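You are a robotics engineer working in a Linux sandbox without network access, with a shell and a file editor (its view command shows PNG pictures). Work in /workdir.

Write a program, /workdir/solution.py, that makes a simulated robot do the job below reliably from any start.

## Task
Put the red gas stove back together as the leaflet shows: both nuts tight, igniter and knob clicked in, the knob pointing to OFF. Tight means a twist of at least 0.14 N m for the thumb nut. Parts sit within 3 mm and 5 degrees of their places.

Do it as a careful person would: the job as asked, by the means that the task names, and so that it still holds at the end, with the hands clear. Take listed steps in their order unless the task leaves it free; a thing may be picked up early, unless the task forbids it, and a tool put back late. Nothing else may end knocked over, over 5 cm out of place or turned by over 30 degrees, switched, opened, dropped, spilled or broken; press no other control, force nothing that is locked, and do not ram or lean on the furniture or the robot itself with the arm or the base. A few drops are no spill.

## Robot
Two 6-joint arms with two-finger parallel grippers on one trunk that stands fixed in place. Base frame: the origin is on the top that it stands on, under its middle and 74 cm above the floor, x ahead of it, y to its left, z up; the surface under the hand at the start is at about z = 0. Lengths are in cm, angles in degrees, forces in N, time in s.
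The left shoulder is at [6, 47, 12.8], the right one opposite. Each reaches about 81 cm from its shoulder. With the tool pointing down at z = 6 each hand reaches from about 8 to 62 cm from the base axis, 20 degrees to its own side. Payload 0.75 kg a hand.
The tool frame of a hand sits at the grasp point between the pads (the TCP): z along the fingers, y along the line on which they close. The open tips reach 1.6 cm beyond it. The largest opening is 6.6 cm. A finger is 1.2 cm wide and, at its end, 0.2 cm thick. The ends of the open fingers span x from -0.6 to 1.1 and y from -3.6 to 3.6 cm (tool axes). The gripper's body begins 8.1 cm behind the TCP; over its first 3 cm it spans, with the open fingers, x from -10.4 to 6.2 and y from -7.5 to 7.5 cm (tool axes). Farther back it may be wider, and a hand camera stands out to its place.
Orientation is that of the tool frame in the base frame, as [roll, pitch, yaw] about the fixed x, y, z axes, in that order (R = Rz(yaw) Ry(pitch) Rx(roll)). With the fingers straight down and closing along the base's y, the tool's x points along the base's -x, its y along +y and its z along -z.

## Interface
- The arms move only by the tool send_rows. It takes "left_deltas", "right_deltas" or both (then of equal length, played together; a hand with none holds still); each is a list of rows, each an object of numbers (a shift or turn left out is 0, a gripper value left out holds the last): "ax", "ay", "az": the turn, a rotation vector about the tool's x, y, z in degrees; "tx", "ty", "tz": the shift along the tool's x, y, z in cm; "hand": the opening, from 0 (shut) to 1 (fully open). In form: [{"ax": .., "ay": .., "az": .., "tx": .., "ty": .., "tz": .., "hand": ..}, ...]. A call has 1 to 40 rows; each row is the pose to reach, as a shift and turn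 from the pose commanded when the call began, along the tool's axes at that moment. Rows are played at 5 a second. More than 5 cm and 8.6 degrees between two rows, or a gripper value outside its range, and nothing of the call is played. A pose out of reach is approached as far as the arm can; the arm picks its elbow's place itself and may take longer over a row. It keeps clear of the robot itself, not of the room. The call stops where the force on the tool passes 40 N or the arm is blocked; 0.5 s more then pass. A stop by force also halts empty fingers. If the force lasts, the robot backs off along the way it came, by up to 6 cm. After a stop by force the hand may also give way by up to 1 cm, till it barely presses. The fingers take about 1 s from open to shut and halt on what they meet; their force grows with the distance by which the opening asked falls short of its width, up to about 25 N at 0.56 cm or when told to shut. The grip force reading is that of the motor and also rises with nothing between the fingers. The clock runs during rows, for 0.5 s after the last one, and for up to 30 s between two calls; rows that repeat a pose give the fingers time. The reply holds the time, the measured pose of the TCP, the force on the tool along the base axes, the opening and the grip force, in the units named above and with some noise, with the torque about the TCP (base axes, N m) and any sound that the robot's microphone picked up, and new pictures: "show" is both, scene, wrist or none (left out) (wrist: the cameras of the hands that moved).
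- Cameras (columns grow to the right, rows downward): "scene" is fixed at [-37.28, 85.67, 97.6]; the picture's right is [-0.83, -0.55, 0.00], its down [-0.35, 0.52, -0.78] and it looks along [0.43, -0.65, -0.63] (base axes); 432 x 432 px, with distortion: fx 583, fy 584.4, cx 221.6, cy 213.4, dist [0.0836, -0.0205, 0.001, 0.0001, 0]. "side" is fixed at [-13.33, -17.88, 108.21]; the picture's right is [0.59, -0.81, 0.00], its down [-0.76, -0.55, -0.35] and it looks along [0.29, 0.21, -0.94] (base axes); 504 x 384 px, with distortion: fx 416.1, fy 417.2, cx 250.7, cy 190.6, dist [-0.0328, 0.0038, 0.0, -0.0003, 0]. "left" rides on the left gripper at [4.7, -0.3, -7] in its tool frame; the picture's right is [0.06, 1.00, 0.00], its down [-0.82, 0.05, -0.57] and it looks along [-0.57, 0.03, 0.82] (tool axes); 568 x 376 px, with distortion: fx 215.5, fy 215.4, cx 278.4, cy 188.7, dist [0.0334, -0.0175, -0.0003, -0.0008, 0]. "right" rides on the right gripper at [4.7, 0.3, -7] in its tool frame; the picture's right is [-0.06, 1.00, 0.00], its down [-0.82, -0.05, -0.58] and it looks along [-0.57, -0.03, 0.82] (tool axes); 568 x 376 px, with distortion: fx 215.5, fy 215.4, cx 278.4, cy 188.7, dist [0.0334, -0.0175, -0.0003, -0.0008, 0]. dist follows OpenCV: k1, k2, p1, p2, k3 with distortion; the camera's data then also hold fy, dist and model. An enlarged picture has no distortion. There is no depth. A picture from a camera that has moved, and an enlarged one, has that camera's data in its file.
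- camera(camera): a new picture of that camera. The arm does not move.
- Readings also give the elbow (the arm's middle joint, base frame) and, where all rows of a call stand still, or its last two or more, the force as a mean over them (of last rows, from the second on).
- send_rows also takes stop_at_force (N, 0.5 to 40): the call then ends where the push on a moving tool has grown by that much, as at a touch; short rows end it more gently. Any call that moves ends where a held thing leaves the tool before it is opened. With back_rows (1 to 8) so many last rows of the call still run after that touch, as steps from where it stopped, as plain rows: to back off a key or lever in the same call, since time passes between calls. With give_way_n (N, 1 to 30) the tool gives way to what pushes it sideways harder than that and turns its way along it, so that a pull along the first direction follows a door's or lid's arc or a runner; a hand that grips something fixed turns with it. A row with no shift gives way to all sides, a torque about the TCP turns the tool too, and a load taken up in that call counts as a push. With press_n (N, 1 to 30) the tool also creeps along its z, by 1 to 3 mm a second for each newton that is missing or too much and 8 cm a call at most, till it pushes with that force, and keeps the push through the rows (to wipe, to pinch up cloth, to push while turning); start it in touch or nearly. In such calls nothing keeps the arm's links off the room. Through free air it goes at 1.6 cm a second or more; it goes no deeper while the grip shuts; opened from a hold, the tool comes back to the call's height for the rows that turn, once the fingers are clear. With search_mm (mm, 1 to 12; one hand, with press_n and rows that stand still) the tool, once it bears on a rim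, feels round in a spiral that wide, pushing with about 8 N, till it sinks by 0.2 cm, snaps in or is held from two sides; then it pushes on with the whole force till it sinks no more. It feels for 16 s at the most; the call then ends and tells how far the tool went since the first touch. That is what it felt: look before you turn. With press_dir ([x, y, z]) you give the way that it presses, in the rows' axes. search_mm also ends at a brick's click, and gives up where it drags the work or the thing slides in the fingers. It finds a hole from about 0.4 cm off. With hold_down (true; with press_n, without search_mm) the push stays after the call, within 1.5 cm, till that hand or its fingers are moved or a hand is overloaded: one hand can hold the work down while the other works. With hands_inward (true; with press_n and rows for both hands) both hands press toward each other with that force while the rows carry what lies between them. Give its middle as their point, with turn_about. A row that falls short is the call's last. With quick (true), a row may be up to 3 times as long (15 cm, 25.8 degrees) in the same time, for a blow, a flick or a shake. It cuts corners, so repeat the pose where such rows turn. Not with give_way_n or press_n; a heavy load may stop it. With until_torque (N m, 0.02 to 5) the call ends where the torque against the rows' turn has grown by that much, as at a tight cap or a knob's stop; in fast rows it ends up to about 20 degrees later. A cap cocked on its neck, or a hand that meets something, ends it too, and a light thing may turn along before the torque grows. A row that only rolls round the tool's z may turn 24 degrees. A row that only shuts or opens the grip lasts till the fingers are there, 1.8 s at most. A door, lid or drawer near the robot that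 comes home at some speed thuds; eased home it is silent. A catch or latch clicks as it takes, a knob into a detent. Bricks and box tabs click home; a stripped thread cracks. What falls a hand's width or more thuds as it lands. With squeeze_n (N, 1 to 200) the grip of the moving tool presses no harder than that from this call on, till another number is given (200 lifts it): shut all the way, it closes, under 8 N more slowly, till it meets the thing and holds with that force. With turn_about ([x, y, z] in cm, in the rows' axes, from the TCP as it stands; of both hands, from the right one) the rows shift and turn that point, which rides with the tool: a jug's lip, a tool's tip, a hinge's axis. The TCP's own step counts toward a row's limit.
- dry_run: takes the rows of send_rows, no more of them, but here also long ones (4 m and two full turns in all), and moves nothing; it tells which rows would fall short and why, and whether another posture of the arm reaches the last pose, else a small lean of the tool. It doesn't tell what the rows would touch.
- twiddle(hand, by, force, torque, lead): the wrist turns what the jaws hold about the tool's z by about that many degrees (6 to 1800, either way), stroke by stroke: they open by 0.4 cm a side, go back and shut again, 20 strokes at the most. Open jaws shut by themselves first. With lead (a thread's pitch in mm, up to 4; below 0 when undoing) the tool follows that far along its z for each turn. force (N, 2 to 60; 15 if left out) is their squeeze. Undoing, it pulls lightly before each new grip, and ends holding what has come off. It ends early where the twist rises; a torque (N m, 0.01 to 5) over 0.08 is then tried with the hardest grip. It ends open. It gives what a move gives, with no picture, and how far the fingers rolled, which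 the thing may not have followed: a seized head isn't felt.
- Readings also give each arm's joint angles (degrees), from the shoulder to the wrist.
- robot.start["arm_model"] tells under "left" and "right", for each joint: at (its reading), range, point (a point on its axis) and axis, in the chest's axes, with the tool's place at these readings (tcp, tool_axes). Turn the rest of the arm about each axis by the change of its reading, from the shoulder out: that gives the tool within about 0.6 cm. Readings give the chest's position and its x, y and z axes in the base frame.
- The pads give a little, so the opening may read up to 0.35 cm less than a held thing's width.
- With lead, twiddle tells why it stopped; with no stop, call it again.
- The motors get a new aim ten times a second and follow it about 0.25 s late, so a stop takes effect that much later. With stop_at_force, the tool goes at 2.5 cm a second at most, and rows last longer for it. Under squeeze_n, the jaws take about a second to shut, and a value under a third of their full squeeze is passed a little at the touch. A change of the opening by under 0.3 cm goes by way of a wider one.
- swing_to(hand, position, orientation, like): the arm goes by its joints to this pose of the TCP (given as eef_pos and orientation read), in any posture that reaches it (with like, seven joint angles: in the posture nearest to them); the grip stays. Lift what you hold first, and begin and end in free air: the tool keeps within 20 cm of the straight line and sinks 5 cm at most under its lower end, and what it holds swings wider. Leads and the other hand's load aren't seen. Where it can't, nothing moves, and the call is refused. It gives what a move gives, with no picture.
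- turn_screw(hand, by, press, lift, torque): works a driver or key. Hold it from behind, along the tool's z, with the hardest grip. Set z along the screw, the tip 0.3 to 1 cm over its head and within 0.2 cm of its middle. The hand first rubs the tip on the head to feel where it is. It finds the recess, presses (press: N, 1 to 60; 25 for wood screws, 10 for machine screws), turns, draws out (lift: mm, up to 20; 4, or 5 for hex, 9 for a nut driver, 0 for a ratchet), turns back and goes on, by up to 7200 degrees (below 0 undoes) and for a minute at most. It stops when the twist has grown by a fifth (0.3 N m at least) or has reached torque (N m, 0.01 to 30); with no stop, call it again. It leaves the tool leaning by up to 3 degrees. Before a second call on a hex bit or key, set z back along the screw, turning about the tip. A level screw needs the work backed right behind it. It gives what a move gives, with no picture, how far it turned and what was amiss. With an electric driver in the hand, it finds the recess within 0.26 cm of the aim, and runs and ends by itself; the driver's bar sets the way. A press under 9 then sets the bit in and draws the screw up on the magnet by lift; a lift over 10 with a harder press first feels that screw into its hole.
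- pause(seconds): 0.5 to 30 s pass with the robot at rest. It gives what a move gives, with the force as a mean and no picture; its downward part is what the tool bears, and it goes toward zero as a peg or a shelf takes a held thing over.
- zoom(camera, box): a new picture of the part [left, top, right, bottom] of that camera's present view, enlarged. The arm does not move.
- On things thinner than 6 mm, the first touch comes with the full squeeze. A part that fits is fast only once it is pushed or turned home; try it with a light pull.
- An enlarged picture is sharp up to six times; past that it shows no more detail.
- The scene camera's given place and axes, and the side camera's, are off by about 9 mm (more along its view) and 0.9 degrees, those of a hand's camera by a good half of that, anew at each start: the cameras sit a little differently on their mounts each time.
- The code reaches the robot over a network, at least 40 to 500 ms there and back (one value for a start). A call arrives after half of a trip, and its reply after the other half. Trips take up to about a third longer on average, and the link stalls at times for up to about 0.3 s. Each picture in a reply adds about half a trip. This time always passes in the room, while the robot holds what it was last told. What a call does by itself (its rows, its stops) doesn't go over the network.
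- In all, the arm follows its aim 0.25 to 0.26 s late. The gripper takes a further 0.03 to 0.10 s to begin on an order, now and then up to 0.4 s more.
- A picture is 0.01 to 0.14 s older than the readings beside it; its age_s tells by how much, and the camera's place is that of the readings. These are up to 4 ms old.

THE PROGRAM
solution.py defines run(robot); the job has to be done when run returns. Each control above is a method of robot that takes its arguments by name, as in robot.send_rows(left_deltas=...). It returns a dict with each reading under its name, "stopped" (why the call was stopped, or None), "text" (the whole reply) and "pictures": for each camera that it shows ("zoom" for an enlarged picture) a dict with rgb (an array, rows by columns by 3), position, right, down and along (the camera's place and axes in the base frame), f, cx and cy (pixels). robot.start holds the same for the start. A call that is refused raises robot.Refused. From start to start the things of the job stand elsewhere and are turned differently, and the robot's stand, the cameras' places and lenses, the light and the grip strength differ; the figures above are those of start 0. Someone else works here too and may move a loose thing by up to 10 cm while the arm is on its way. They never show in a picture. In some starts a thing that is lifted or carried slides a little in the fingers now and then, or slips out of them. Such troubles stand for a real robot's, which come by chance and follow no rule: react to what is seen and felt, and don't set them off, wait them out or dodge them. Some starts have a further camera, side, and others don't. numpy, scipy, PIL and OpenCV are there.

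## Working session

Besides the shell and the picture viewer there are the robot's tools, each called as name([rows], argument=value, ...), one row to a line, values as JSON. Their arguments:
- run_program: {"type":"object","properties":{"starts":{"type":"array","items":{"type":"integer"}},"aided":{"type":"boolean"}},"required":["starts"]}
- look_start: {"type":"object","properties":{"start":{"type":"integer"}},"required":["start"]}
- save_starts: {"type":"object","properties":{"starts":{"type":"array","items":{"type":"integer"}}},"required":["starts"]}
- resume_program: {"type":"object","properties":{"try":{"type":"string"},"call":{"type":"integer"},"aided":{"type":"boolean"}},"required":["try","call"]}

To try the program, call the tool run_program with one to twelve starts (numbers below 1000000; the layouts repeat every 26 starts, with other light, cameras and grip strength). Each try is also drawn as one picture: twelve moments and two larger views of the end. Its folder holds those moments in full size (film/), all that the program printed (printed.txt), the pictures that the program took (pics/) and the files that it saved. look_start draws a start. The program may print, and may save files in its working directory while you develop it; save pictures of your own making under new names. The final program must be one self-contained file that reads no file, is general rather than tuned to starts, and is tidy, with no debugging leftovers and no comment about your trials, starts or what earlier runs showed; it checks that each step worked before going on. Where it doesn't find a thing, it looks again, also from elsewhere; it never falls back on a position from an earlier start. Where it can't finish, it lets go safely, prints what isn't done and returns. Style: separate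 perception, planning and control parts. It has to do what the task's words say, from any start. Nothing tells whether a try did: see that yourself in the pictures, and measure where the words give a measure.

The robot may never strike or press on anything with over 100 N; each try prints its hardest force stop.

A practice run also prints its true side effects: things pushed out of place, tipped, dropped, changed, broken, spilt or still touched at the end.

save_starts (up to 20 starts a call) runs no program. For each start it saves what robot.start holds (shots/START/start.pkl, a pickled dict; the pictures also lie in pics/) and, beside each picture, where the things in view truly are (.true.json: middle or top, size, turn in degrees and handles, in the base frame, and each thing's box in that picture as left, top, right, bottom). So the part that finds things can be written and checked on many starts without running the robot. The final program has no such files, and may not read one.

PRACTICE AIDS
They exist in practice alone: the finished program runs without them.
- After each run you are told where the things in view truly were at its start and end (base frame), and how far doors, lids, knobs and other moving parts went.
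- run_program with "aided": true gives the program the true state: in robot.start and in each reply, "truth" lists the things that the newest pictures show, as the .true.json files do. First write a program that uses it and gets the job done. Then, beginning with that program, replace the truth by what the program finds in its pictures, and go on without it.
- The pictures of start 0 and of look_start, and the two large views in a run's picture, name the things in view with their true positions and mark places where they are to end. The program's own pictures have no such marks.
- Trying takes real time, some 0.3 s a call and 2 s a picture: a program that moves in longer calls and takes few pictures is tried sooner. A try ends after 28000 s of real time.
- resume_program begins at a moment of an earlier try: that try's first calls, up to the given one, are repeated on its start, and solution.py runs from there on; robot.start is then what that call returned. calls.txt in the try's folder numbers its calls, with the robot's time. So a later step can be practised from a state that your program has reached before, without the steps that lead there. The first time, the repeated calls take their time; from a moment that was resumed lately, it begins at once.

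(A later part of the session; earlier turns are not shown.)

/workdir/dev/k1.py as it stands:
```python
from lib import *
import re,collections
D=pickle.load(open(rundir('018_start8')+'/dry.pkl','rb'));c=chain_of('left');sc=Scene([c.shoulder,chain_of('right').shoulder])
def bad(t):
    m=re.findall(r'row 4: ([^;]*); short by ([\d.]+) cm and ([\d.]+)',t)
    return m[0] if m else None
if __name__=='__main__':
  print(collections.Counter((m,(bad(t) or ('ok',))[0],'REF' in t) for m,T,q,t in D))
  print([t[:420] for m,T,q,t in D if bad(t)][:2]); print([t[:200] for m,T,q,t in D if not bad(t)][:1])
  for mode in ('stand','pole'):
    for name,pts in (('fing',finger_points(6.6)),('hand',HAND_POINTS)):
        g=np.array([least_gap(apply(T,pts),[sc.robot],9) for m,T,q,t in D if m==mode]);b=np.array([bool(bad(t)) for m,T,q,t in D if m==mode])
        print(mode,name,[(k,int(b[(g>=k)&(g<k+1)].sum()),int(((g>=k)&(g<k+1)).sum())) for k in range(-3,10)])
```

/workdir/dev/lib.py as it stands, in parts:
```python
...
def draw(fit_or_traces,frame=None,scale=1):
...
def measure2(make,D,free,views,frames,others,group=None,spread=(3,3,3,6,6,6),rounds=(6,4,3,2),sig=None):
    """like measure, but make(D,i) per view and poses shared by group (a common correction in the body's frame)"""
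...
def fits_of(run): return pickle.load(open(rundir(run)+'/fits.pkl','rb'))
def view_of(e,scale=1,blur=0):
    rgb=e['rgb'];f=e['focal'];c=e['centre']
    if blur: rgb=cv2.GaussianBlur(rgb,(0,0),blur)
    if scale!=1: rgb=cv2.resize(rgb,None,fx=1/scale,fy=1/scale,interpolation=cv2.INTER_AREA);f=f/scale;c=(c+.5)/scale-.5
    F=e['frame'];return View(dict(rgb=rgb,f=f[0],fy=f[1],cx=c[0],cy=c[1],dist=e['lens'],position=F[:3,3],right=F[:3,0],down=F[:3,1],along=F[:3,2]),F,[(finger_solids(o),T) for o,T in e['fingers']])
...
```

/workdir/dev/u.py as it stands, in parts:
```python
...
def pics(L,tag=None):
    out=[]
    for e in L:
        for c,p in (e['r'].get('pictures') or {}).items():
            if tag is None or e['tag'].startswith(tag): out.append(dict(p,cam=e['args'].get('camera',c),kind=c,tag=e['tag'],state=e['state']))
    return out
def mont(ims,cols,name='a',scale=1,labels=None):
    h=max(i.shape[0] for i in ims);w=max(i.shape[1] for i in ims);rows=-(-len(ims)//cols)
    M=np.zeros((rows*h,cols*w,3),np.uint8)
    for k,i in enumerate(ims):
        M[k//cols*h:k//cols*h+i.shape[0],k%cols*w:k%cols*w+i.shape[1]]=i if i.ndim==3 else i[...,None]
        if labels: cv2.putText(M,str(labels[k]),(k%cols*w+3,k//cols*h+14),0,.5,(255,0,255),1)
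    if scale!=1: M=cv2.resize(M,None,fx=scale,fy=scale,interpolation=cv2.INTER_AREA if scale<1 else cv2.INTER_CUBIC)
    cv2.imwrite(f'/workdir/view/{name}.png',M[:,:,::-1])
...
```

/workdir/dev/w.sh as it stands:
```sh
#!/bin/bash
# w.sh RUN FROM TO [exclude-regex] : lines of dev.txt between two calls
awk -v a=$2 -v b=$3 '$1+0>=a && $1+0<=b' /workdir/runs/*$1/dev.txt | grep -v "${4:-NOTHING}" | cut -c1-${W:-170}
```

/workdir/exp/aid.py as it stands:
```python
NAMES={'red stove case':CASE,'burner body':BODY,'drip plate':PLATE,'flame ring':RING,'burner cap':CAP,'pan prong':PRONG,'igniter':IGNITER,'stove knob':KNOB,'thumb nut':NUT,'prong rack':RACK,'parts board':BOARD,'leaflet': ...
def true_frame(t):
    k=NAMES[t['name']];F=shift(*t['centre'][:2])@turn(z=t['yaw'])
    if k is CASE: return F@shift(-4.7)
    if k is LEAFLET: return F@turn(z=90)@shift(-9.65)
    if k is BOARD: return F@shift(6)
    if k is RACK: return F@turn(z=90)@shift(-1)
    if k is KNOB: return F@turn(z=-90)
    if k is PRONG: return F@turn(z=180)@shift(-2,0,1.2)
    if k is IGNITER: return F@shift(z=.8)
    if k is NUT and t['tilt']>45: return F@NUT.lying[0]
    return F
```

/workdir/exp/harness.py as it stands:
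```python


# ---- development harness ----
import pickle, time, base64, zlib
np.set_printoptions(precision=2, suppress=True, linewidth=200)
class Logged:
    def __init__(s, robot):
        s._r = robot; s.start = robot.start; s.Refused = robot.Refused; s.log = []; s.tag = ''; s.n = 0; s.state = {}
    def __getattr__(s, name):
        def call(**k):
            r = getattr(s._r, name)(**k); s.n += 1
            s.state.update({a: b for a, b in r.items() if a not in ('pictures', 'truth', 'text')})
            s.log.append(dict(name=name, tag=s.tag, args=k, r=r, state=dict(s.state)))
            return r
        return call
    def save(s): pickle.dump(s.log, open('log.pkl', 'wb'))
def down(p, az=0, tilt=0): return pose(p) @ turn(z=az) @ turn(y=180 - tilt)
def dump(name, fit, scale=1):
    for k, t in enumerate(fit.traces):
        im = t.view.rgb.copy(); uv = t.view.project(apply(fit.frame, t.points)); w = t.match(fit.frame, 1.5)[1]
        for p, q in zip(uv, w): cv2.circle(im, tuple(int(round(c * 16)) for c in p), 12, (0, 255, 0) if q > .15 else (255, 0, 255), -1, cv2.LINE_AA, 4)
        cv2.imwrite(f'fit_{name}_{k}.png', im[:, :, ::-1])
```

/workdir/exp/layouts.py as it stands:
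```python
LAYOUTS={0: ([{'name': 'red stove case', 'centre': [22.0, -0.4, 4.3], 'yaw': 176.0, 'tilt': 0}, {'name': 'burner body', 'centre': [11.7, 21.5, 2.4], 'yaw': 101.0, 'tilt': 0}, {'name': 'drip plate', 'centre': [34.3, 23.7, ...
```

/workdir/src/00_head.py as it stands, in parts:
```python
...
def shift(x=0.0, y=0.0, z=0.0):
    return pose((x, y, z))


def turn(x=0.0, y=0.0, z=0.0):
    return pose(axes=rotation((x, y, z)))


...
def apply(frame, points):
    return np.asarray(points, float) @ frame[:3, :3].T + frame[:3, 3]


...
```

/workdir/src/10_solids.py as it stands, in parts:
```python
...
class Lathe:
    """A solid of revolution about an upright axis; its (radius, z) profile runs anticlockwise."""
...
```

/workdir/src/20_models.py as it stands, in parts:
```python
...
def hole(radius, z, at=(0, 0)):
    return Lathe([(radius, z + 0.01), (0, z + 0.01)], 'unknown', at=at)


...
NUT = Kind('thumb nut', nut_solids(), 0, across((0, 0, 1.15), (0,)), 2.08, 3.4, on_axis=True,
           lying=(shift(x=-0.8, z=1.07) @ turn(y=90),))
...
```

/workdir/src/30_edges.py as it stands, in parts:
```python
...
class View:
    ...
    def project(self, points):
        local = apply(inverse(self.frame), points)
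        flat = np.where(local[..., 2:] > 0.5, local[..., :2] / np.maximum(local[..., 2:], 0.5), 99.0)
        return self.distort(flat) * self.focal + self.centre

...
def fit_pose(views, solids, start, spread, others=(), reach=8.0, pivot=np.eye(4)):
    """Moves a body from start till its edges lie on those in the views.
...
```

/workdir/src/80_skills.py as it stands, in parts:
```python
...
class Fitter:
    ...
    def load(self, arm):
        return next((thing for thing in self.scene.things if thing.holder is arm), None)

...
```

```bash
cd /workdir/dev && W=150 ./w.sh 017_start144 165 200 "fit .* stove\|held n" | head -24; python3 - <<'E'
from lib import *
from k1 import D
print(sum('row 4:' not in t and 'every row' not in t for m,T,q,t in D),[t[:300] for m,T,q,t in D if 'row 3' in t][:1])
L=load('017_start144');P=[p for p in pics(L,'keep_look')]
mont([p['rgb'] for p in P[:6]],3,scale=1)
print([(t['name'],t['centre'],t['yaw']) for t in LAYOUTS[144%26][0] if t['name'] in('thumb nut','prong rack','leaflet','red stove case')])
E
```

```text
 167   434   settle [0.02 0.19 0.02]
 168   434   fit 47 nut 0.73/370 [-0.01 0.01 -0.00|-0.2 0.2 0.0] z -0.13
 170   440   take True width 2.02
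 170   440 put nut right
 171   443   !! right stopped in row 8 (right hand): the held thing left the tool; the commanded pose is now the measured one stopped in row 8 (right 
 171   443 TROUBLE the right arm stopped: stopped in row 8 (right hand): the held thing left the tool; the commanded pose is now the measured one 
 171   443 recover nut TRUE [ 15.9 -14.4   3.4] foot 2.6 yaw -87 tilt 1
 174   447 look_round nut
 175   450   rivals nut 1 0.53(45,-20,0) 0.32(45,-20,122) 0.29(44,-19,-54) 0.24(44,-20,60)
 175   450 take nut right lean 24 cost 3.9 to table
 176   474   fit 48 nut 0.48/66 [-0.25 0.05 0.08|-0.0 0.0 0.0] z 0.08
 177   474 look_round nut
 178   477   rivals nut 1 0.29(45,-20,0) 0.19(44,-19,-56) 0.17(44,-21,63) 0.16(44,-20,-5)
 179   482   rivals nut 2 0.31(45,-20,0) 0.17(44,-20,1) 0.17(44,-20,55) 0.16(45,-20,120)
 180   490   rivals nut 3 0.34(45,-20,0) 0.21(44,-20,61) 0.17(44,-20,11) 0.14(45,-20,119)
 180   490   take False width 6.61
 180   490 take nut right lean 24 cost 4.1 to table
 181   519   fit 49 nut 0.48/67 [-0.27 -0.08 0.06|-0.0 0.0 -0.0] z 0.06
 182   519 look_round nut
 183   522   rivals nut 1 0.14(45,-20,0) 0.08(45,-20,117) 0.07(45,-19,-60) 0.07(44,-20,61)
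 184   527   rivals nut 2 0.16(45,-20,0) 0.09(44,-20,57) 0.08(44,-20,-0) 0.07(45,-19,-60)
 185   536   rivals nut 3 0.16(45,-20,-0) 0.09(44,-20,56) 0.08(44,-20,2) 0.06(45,-20,123)
 186   542   rivals nut 4 0.16(45,-20,-0) 0.09(44,-20,56) 0.08(44,-20,2) 0.06(45,-20,123)
 187   542 hunt nut
1 ['left hand would fall short: row 3, 4 (row 3: joint 6 at its end (1 is at the shoulder); short by 0.6 cm and 17.0 degrees; another posture of the arm reaches the last pose)']Traceback (most recent call last):
  File "<stdin>", line 5, in <module>
  File "/workdir/dev/u.py", line 15, in mont
    h=max(i.shape[0] for i in ims);w=max(i.shape[1] for i in ims);rows=-(-len(ims)//cols)
ValueError: max() iterable argument is empty
```

View /workdir/view/a.png

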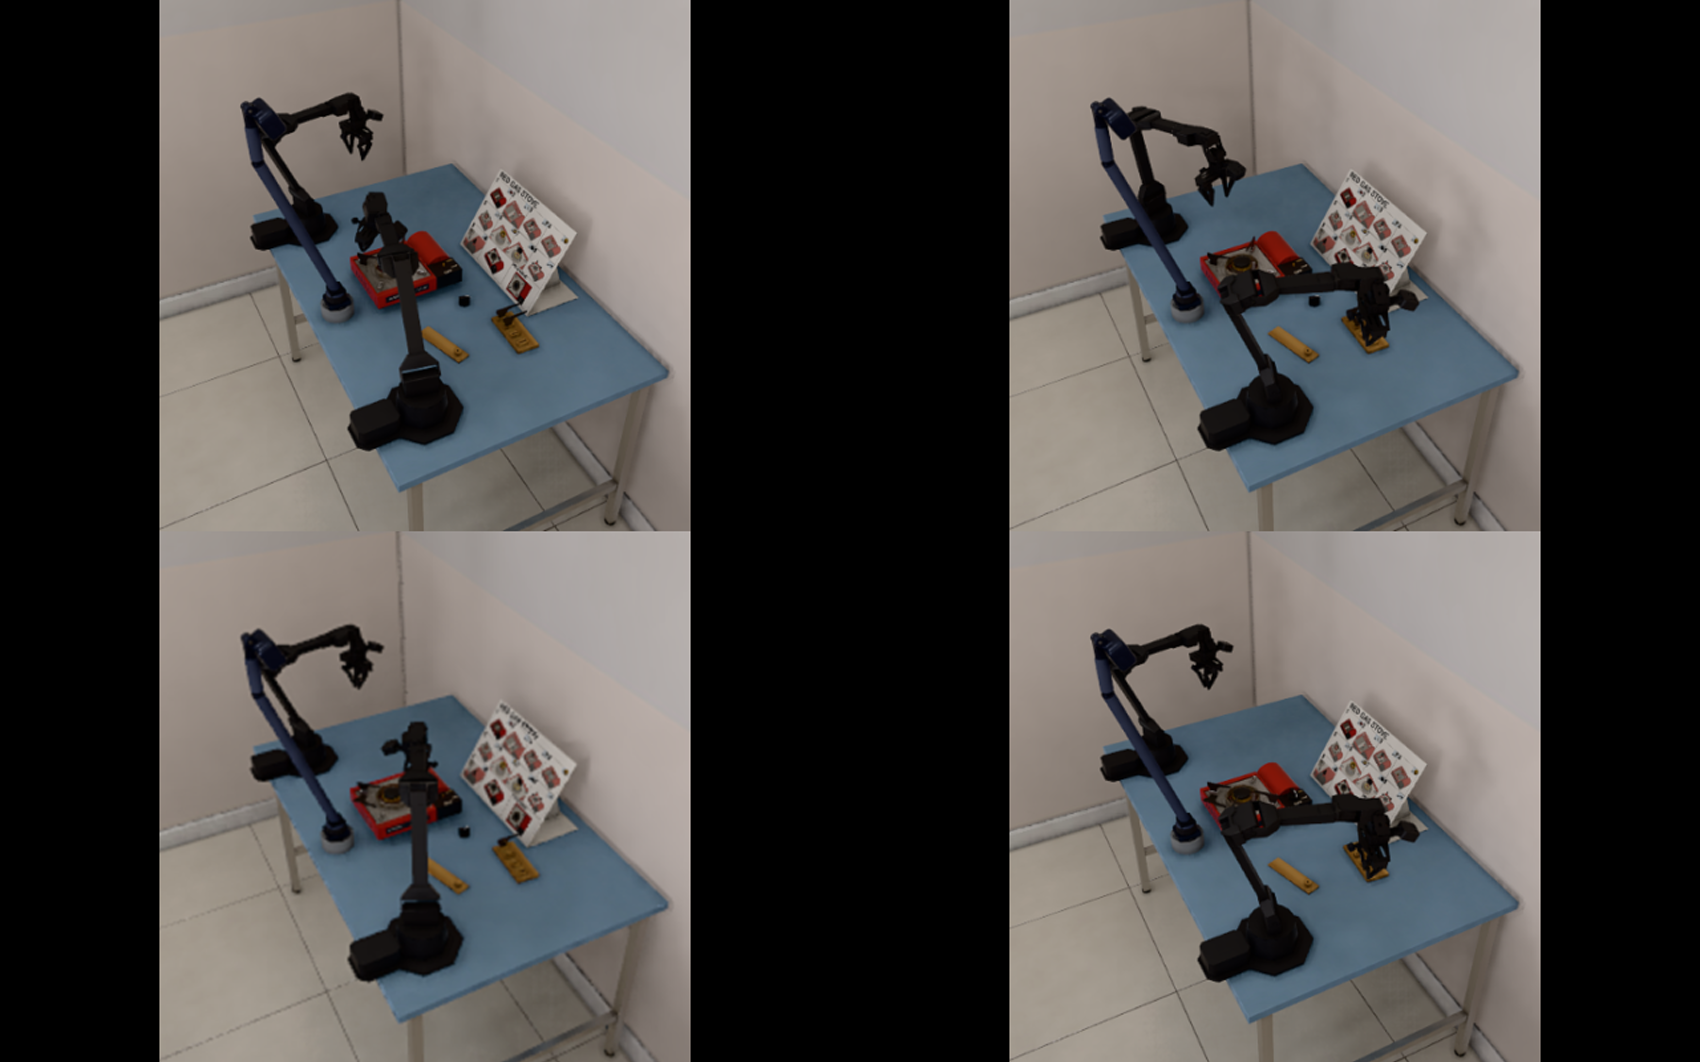

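```bash
cd /workdir/dev && python3 - <<'E'
from lib import *
ims=[]
for run,ns in (('017_start144',(46,48,49)),):
    for e in fits_of(run):
        if e['n'] in ns:
            v=view_of(e);u=v.project(e['fit'][:3,3]).astype(int);ims.append(cv2.resize(e['rgb'][max(u[1]-45,0):u[1]+35,max(u[0]-50,0):u[0]+50],(400,320),interpolation=cv2.INTER_CUBIC))
for run in ('015_start136','017_start153'):
    F=[e for e in fits_of(run) if e['name']=='nut'];print(run,[(e['n'],round(e['support'],2),int(e['focal'][0])) for e in F][:12])
    for e in F[2:5]:
        if e['focal'][0]>450: ims.append(cv2.resize(e['rgb'],(400,265)))
mont(ims,3)
L=load('017_start144');print([(t['centre'],t['tilt']) for e in L[174:178] for t in e['r'].get('truth') or () if t['name']=='thumb nut'])
E
```

```text
015_start136 [(20, 0.89, 215), (21, 0.8, 884), (22, 0.64, 215), (23, 0.32, 896), (24, 0.34, 903), (32, 0.24, 937), (34, 0.13, 215), (36, 0.07, 215), (38, 0.2, 215), (40, 0.12, 215)]
017_start153 [(20, 0.93, 215), (21, 0.73, 789)]
[([45.5, -19.2, 0.8], 180), ([25.4, -11.0, 3.7], 0), ([45.5, -19.2, 0.8], 180), ([25.4, -11.0, 3.7], 0), ([45.5, -19.2, 0.8], 180), ([25.4, -11.0, 3.7], 0), ([45.5, -19.2, 0.8], 180), ([25.4, -11.0, 3.7], 0)]
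```

View /workdir/view/a.png

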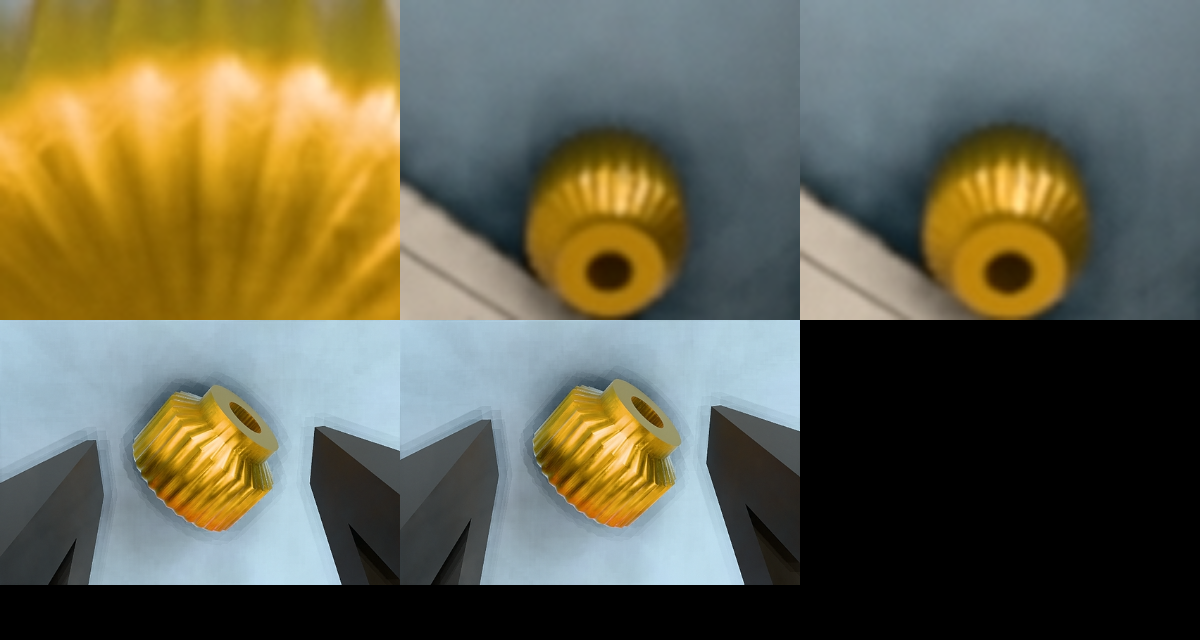

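```bash
cd /workdir/dev && cat > n1.py <<'E'
from lib import *
def mk(D,i=0):
    r,z1,z2,z3,R,h,rt=[D[k] for k in ('r','z1','z2','z3','R','h','rt')]
    return [Lathe([(h,0),(r,0),(r,z1),(R,z2),(R,z3),(rt,1.6),(h,1.6),(h,0)],'brass'),hole(h,1.6),Lathe([(0,-.01),(h,-.01)],'unknown')]
D=dict(r=.72,z1=.35,z2=.65,z3=1.5,R=1.07,h=.33,rt=.9)
V=[];F=[]
for run,ns in (('015_start136',(23,24,21)),('017_start144',(48,49,46))):
    for e in fits_of(run):
        if e['n'] in ns:
            v=view_of(e);m=apply(e['fit'],NUT.middle);best=None
            R=[shift(z=1.6)@turn(y=180),np.eye(4)]+[turn(z=a)@NUT.lying[0] for a in range(0,360,20)]
            fs=[fit_pose([v],mk(D),shift(*m[:2])@r,(.3,.3,.3,6,6,6),[],24 if v.enlarged else 6) for r in R]
            k=np.argsort([-f.support for f in fs]);print(e['n'],[(int(j),round(fs[j].support,2)) for j in k[:4]]);V.append(v);F.append(fs[k[0]].frame)
D,fits=measure2(mk,D,list(D),V,F,[[]]*len(V),spread=(.3,.3,.3,6,6,6),sig={k:.1 for k in D})
ims=[]
for f,v in zip(fits,V):
    s=1 if v.enlarged else 4;im=draw(f,scale=s)[0];u=(v.project(apply(f.frame,NUT.middle))*s).astype(int);ims.append(cv2.resize(im[max(u[1]-130,0):u[1]+130,max(u[0]-150,0):u[0]+150],None,fx=1.5,fy=1.5))
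mont(ims,3)
E
OMP_NUM_THREADS=1 python3 n1.py; sed -n 78,104p ../src/10_solids.py
```

```text
21 [(1, 0.63), (0, 0.49), (6, 0.42), (5, 0.4)]
23 [(3, 0.56), (2, 0.53), (7, 0.46), (6, 0.45)]
24 [(7, 0.5), (6, 0.47), (3, 0.43), (8, 0.41)]
46 [(1, 0.52), (4, 0.38), (0, 0.36), (6, 0.34)]
48 [(0, 0.73), (18, 0.69), (6, 0.65), (1, 0.64)]
49 [(0, 0.67), (18, 0.65), (1, 0.64), (13, 0.6)]
r=0.709(0.006) z1=0.356(0.020) z2=0.661(0.009) z3=1.437(0.009) R=1.090(0.007) h=0.328(0.003) rt=0.798(0.026) | rms 0.38 [0.5  0.43 0.26 0.31 0.67 0.62]
class Lathe:
    """A solid of revolution about an upright axis; its (radius, z) profile runs anticlockwise."""

    bevel = 0.0

    def __init__(self, profile, paint, at=(0, 0), traced=True):
        self.profile = np.asarray(profile, float)
        self.paint, self.traced = PAINT_NAMES.index(paint), traced
        self.axis = np.array([at[0], at[1], 0.0])
        low, high = self.profile[:, 1].min(), self.profile[:, 1].max()
        self.centre = self.axis + UP * (low + high) / 2
        self.radius = np.hypot(self.profile[:, 0].max(), (high - low) / 2)

    def moved(self, frame):
        """This solid under a frame that stands upright."""
        x, y, z = apply(frame, self.axis)
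        return Lathe(self.profile + (0, z), PAINT_NAMES[self.paint], (x, y), self.traced)

    def gap(self, points):
        flat = np.c_[np.linalg.norm((points - self.axis)[:, :2], axis=1), points[:, 2]]
        offset, run = flat[:, None] - self.profile[:-1], np.diff(self.profile, axis=0)
        share = np.clip((offset * run).sum(2) / (run * run).sum(1), 0, 1)
        nearest = np.linalg.norm(offset - share[..., None] * run, axis=2).min(1)
        level = offset[..., 1] / np.where(run[:, 1] == 0, 1e-9, run[:, 1])
        walls_outside = ((level >= 0) & (level < 1) & (level * run[:, 0] > offset[..., 0])).sum(1)
        return np.where(walls_outside % 2, -nearest, nearest)
```

View /workdir/view/a.png

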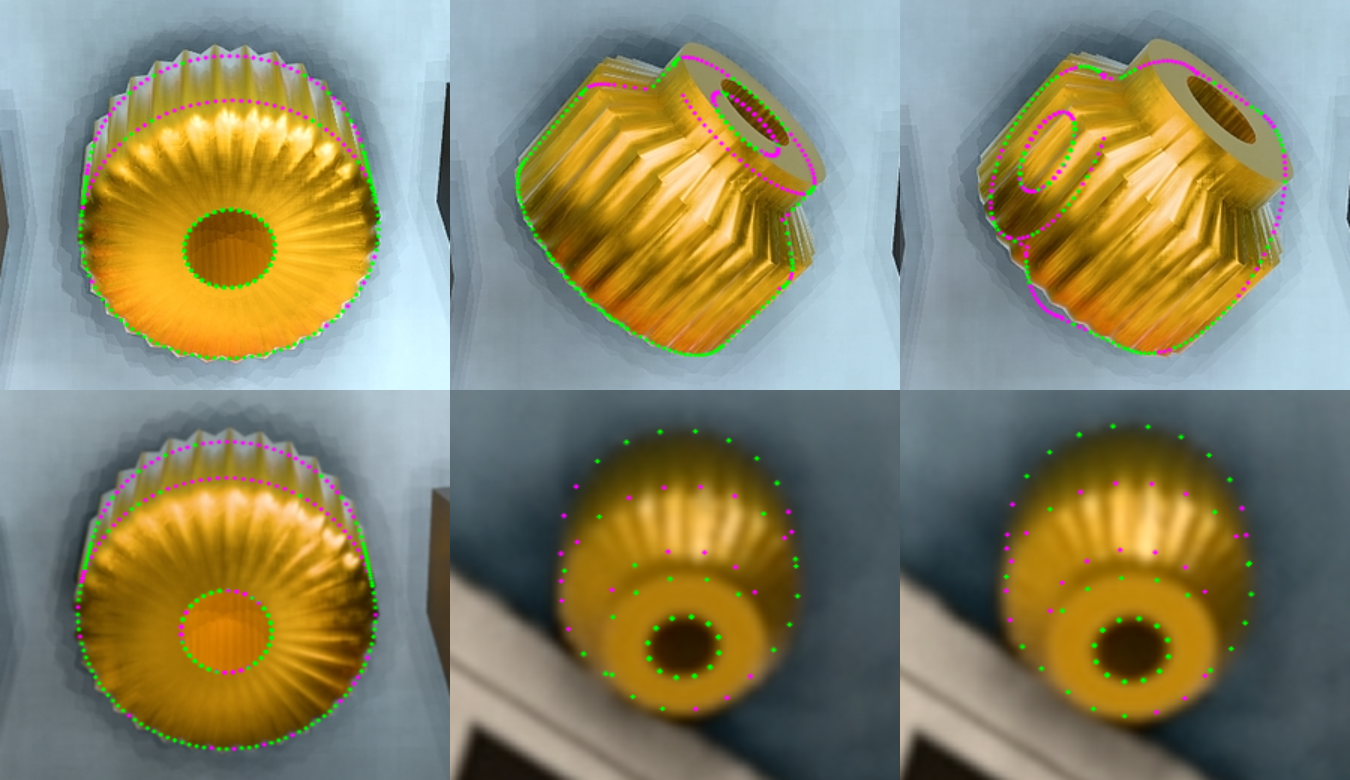

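```bash
cd /workdir && wc -l src/*.py exp/*.py dev/*.py | tail -80 && cat mk.sh && cat src/00_head.py src/10_solids.py
```

```text
   118 src/00_head.py
   203 src/10_solids.py
   277 src/20_models.py
   170 src/30_edges.py
   130 src/35_find.py
    68 src/40_calibration.py
   102 src/45_sight.py
    46 src/50_chain.py
   211 src/60_plans.py
   239 src/70_arm.py
   342 src/80_skills.py
    48 src/90_job.py
    12 exp/aid.py
    63 exp/base.py
    17 exp/e1.py
    36 exp/e2.py
    32 exp/e3.py
    25 exp/e4.py
    45 exp/e5.py
    20 exp/e6.py
    23 exp/e7.py
    20 exp/e8.py
    19 exp/e9.py
    22 exp/harness.py
    36 exp/j1.py
    22 exp/j2.py
     1 exp/layouts.py
    81 exp/proto.py
   111 exp/watch.py
    19 dev/c1.py
    20 dev/c2.py
    25 dev/d1.py
    18 dev/d2.py
     5 dev/ed.py
    13 dev/k1.py
    17 dev/k2.py
    14 dev/kin.py
    33 dev/kin2.py
    15 dev/kin3.py
    11 dev/kin4.py
    14 dev/lag.py
    19 dev/lag2.py
    19 dev/lag3.py
    15 dev/lag4.py
    13 dev/lag5.py
   120 dev/lib.py
    15 dev/m_finger.py
    21 dev/m_finger2.py
    73 dev/m_parts.py
    29 dev/m_stove.py
    20 dev/m_stove2.py
    10 dev/mklay.py
    18 dev/n1.py
    17 dev/n2.py
    19 dev/n3.py
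    31 dev/n4.py
    14 dev/ortho.py
    21 dev/p1.py
    10 dev/p2.py
    15 dev/reach.py
     9 dev/sh.py
     9 dev/t1.py
    12 dev/truth.py
    28 dev/u.py
  3300 total
#!/bin/bash
cat /workdir/src/*.py /workdir/exp/harness.py "$@" > /workdir/solution.py; python3 -m py_compile /workdir/solution.py
"""Reassembles the red gas stove with two arms, in the order of its leaflet.

Lengths are in cm, angles in degrees, poses are 4 x 4 matrices in the base frame.
"""
import itertools
from dataclasses import dataclass, field, replace

import cv2
import numpy as np
from scipy.optimize import least_squares
from scipy.spatial import ConvexHull
from scipy.spatial.transform import Rotation


class Trouble(Exception):
    """A step did not go as it should."""


class DeadEnd(Exception):
    """The job cannot go on."""


# ======================================================================================
# Geometry
# ======================================================================================

UP = np.array([0.0, 0.0, 1.0])


def unit(v):
    v = np.asarray(v, float)
    return v / np.maximum(np.linalg.norm(v, axis=-1, keepdims=True), 1e-12)


def wrap(angle, period=360.0):
    return (angle + period / 2) % period - period / 2


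def rotation(vector):
    return cv2.Rodrigues(np.radians(np.asarray(vector, float)))[0]


def rotation_vector(matrix):
    return np.degrees(Rotation.from_matrix(matrix[:3, :3]).as_rotvec())


def pose(position=(0, 0, 0), axes=np.eye(3)):
    result = np.eye(4)
    result[:3, :3], result[:3, 3] = axes, position
    return result


def shift(x=0.0, y=0.0, z=0.0):
    return pose((x, y, z))


def turn(x=0.0, y=0.0, z=0.0):
    return pose(axes=rotation((x, y, z)))


def inverse(frame):
    return pose(-frame[:3, :3].T @ frame[:3, 3], frame[:3, :3].T)


def apply(frame, points):
    return np.asarray(points, float) @ frame[:3, :3].T + frame[:3, 3]


def from_vector(vector):
    return pose(vector[:3], rotation(vector[3:]))


def to_vector(frame):
    return np.r_[frame[:3, 3], rotation_vector(frame)]


def heading(vector):
    return np.degrees(np.arctan2(vector[1], vector[0]))


def yaw_of(frame):
    return heading(frame[:3, 0])


def tilt_of(frame):
    return np.degrees(np.arccos(np.clip(frame[2, 2], -1, 1)))


def distance(a, b):
    return float(np.linalg.norm(np.asarray(a, float) - b))


def blend(a, b, share):
    """The pose that share of the way from a to b."""
    return pose(a[:3, 3] + share * (b[:3, 3] - a[:3, 3]),
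                a[:3, :3] @ rotation(share * rotation_vector(inverse(a) @ b)))


def swing_between(a, b):
    """The smallest rotation that takes direction a to direction b."""
    axis = np.cross(a, b)
    return rotation(unit(axis) * np.degrees(np.arctan2(np.linalg.norm(axis), np.dot(a, b))))


def levelled(frame):
    """The frame stood upright."""
    return pose(frame[:3, 3], swing_between(frame[:3, 2], UP) @ frame[:3, :3])


def slid(start, end):
    """The frame start, brought as near to end as shifts and turns about the vertical take it."""
    return pose(end[:3, 3], rotation(UP * rotation_vector(end[:3, :3] @ start[:3, :3].T)) @ start[:3, :3])


def angle_between(a, b):
    return float(np.linalg.norm(rotation_vector(inverse(a) @ b)))


# ======================================================================================
# Solids: shapes that can be hit by rays and that know their outline
# ======================================================================================

PAINTS = {
    'table': (110, 145, 165), 'red': (190, 45, 30), 'steel': (190, 186, 172),
    'cast': (130, 126, 115), 'floor': (88, 75, 58), 'black': (44, 41, 36),
    'brass': (190, 150, 25), 'wood': (180, 132, 62), 'white': (222, 220, 214),
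    'copper': (200, 105, 30), 'finger': (32, 29, 25), 'unknown': (128, 128, 128),
}
PAINT_NAMES = list(PAINTS)
PAINT_COLOURS = np.array(list(PAINTS.values()), float)
DARK = [PAINT_NAMES.index(name) for name in ('black', 'finger')]


class Block:
    """A convex solid given by its corners; bevel is the radius of its edges, bore that of a hole down its middle."""

    def __init__(self, corners, paint, bevel=0.0, traced=True, bore=0.0):
        self.corners, self.bore = np.asarray(corners, float), bore
        self.paint, self.bevel, self.traced = PAINT_NAMES.index(paint), bevel, traced
        hull = ConvexHull(self.corners)
        normals = hull.equations[:, :3]
        self.planes = np.unique(hull.equations.round(6), axis=0)
        edges = {}
        for i, neighbours in enumerate(hull.neighbors):
            for j in neighbours:
                if j > i and normals[i] @ normals[j] < 0.9999:
                    ends = tuple(sorted(set(hull.simplices[i]) & set(hull.simplices[j])))
                    edges[ends] = (normals[i], normals[j])
        self.edges = [(*self.corners[list(ends)], *edges[ends]) for ends in sorted(edges)]
        self.centre = self.corners.mean(0)
        self.radius = np.linalg.norm(self.corners - self.centre, axis=1).max()

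    def moved(self, frame):
        return Block(apply(frame, self.corners), PAINT_NAMES[self.paint], self.bevel, self.traced, self.bore)

    def gap(self, points):
        """How far points are outside; below zero within."""
        outside = (points @ self.planes[:, :3].T + self.planes[:, 3]).max(1)
        return np.maximum(outside, self.bore - self.off_middle(points)) if self.bore else outside

    def off_middle(self, points):
        return np.linalg.norm((points - self.centre)[:, :2], axis=1)

    def skin(self, step):
        return np.concatenate([np.linspace(a, b, int(distance(a, b) / step) + 2) for a, b, _, _ in self.edges])

    def hit(self, eye, rays):
        normals = self.planes[:, :3]
        slope = rays @ normals.T
        reach = -(normals @ eye + self.planes[:, 3]) / np.where(np.abs(slope) < 1e-12, 1e-12, slope)
        enter = np.where(slope <= -1e-12, reach, -np.inf)
        leave = np.where(slope > -1e-12, reach, np.inf).min(1)
        depth = enter.max(1)
        found = (depth < leave) & (depth > 0)
        if self.bore:
            found[found] = self.off_middle(eye + depth[found, None] * rays[found]) > self.bore
        return np.where(found, depth, np.inf), normals[enter.argmax(1)]

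    def outline(self, eye, step):
        """Yields (points on the sharp edge, tangents, points as they appear) for each edge."""
        for a, b, first, second in self.edges:
            facing = int(first @ (eye - a) > 0) + int(second @ (eye - a) > 0)
            if facing == 0:
                continue
            count = max(1, int(distance(a, b) / step + 0.37))
            points = a + np.outer((np.arange(count) + 0.5) / count, b - a)
            tangents = np.tile(unit(b - a), (count, 1))
            seen = points
            if self.bevel and facing == 1:
                outward = unit(np.cross(b - a, a - eye))
                outward *= np.sign(outward @ (first + second))
                seen = points + self.bevel * (outward - (first + second) / (1 + first @ second))
            yield points, tangents, seen


class Lathe:
    """A solid of revolution about an upright axis; its (radius, z) profile runs anticlockwise."""

    bevel = 0.0

    def __init__(self, profile, paint, at=(0, 0), traced=True):
        self.profile = np.asarray(profile, float)
        self.paint, self.traced = PAINT_NAMES.index(paint), traced
        self.axis = np.array([at[0], at[1], 0.0])
        low, high = self.profile[:, 1].min(), self.profile[:, 1].max()
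        self.centre = self.axis + UP * (low + high) / 2
        self.radius = np.hypot(self.profile[:, 0].max(), (high - low) / 2)

    def moved(self, frame):
        """This solid under a frame that stands upright."""
        x, y, z = apply(frame, self.axis)
        return Lathe(self.profile + (0, z), PAINT_NAMES[self.paint], (x, y), self.traced)

    def gap(self, points):
        flat = np.c_[np.linalg.norm((points - self.axis)[:, :2], axis=1), points[:, 2]]
        offset, run = flat[:, None] - self.profile[:-1], np.diff(self.profile, axis=0)
        share = np.clip((offset * run).sum(2) / (run * run).sum(1), 0, 1)
        nearest = np.linalg.norm(offset - share[..., None] * run, axis=2).min(1)
        level = offset[..., 1] / np.where(run[:, 1] == 0, 1e-9, run[:, 1])
        walls_outside = ((level >= 0) & (level < 1) & (level * run[:, 0] > offset[..., 0])).sum(1)
        return np.where(walls_outside % 2, -nearest, nearest)

    def skin(self, step):
        return np.concatenate([points for points, _, _ in self.outline(self.axis + 100 * UP, step)])

    def hit(self, eye, rays):
        eye = eye - self.axis
        best, normals = np.full(len(rays), np.inf), np.zeros((len(rays), 3))
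        climb = np.where(np.abs(rays[:, 2]) < 1e-9, 1e-9, rays[:, 2])
        for (r0, z0), (r1, z1) in zip(self.profile, self.profile[1:]):
            if abs(z1 - z0) < 1e-6:
                roots = [(z0 - eye[2]) / climb]
            else:
                taper = (r1 - r0) / (z1 - z0)
                level = r0 + taper * (eye[2] - z0)
                a = (rays[:, :2] ** 2).sum(1) - (taper * climb) ** 2
                a = np.where(np.abs(a) < 1e-12, 1e-12, a)
                b = rays[:, :2] @ eye[:2] - taper * level * climb
                square = b * b - a * (eye[:2] @ eye[:2] - level ** 2)
                root = np.sqrt(np.abs(square))
                roots = [np.where(square > 0, (-b + sign * root) / a, -1.0) for sign in (-1, 1)]
            outward, upward = unit((z1 - z0, r0 - r1))
            for depth in roots:
                points = eye + depth[:, None] * rays
                radius = np.hypot(points[:, 0], points[:, 1])
                found = ((depth > 0) & (depth < best)
                         & (radius > min(r0, r1) - 1e-5) & (radius < max(r0, r1) + 1e-5)
                         & (points[:, 2] > min(z0, z1) - 1e-5) & (points[:, 2] < max(z0, z1) + 1e-5))
                best[found] = depth[found]
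                normals[found, :2] = outward * unit(points[found, :2])
                normals[found, 2] = upward
        return best, normals

    def outline(self, eye, step):
        eye = eye - self.axis
        closed = np.array_equal(self.profile[0], self.profile[-1])
        for radius, z in self.profile[int(closed):]:
            if radius > 0:
                count = max(12, int(2 * np.pi * radius / step))
                angle = np.arange(count) * 2 * np.pi / count
                cos, sin = np.cos(angle), np.sin(angle)
                points = self.axis + np.c_[radius * cos, radius * sin, np.full(count, z)]
                yield points, np.c_[-sin, cos, np.zeros(count)], points
        for (r0, z0), (r1, z1) in zip(self.profile, self.profile[1:]):
            if z1 - z0 < 0.05:
                continue
            cos = (r0 + (r1 - r0) / (z1 - z0) * (eye[2] - z0)) / max(np.hypot(*eye[:2]), 1e-6)
            if abs(cos) >= 1:
                continue
            count = max(1, int((z1 - z0) / step + 0.37))
            for sign in (-1, 1):
                angle = np.arctan2(eye[1], eye[0]) + sign * np.arccos(cos)
                radial = np.array([np.cos(angle), np.sin(angle), 0.0])
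                a, b = (r0 + 0.002) * radial + z0 * UP, (r1 + 0.002) * radial + z1 * UP
                points = self.axis + a + np.outer((np.arange(count) + 0.5) / count, b - a)
                yield points, np.tile(unit(b - a), (count, 1)), points


def box(x, y, z, paint, frame=np.eye(4), **options):
    return Block(apply(frame, list(itertools.product(x, y, z))), paint, **options)


def slab(outline, y, paint, **options):
    """A convex (x, z) outline drawn out along y."""
    return Block([(x, side, z) for x, z in outline for side in y], paint, **options)


def rod(radius, z, paint, **options):
    return Lathe([(0, z[0]), (radius, z[0]), (radius, z[1]), (0, z[1])], paint, **options)


def cast_rays(bodies, eye, rays):
    """Depth, paint, normal and body number of what each unit ray meets first, else of the table."""
    with np.errstate(divide='ignore'):
        depth = np.where(rays[:, 2] < 0, (eye[2] + 1.0) / -rays[:, 2], np.inf)
    paint, owner = np.zeros(len(rays), int), np.full(len(rays), -1)
    normal = np.tile(UP, (len(rays), 1))
    for number, (solids, frame) in enumerate(bodies):
        origin, local = apply(inverse(frame), eye), rays @ frame[:3, :3]
        for solid in solids:
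            offset = solid.centre - origin
            near = np.flatnonzero(offset @ offset - (local @ offset) ** 2 <= solid.radius ** 2 + 1e-6)
            if len(near):
                reach, facing = solid.hit(origin, local[near])
                first = reach < depth[near]
                near = near[first]
                depth[near], paint[near], owner[near] = reach[first], solid.paint, number
                normal[near] = facing[first] @ frame[:3, :3].T
    return depth, paint, normal, owner


def least_gap(points, bodies, enough):
    """The smallest gap between the points and the bodies or the table; wider than enough counts as enough."""
    least = min(enough, points[:, 2].min())
    for solids, frame in bodies:
        local = apply(inverse(frame), points)
        for solid in solids:
            near = local[((local - solid.centre) ** 2).sum(1) < (solid.radius + max(least, 0)) ** 2]
            if len(near):
                least = min(least, solid.gap(near).min())
    return least
```

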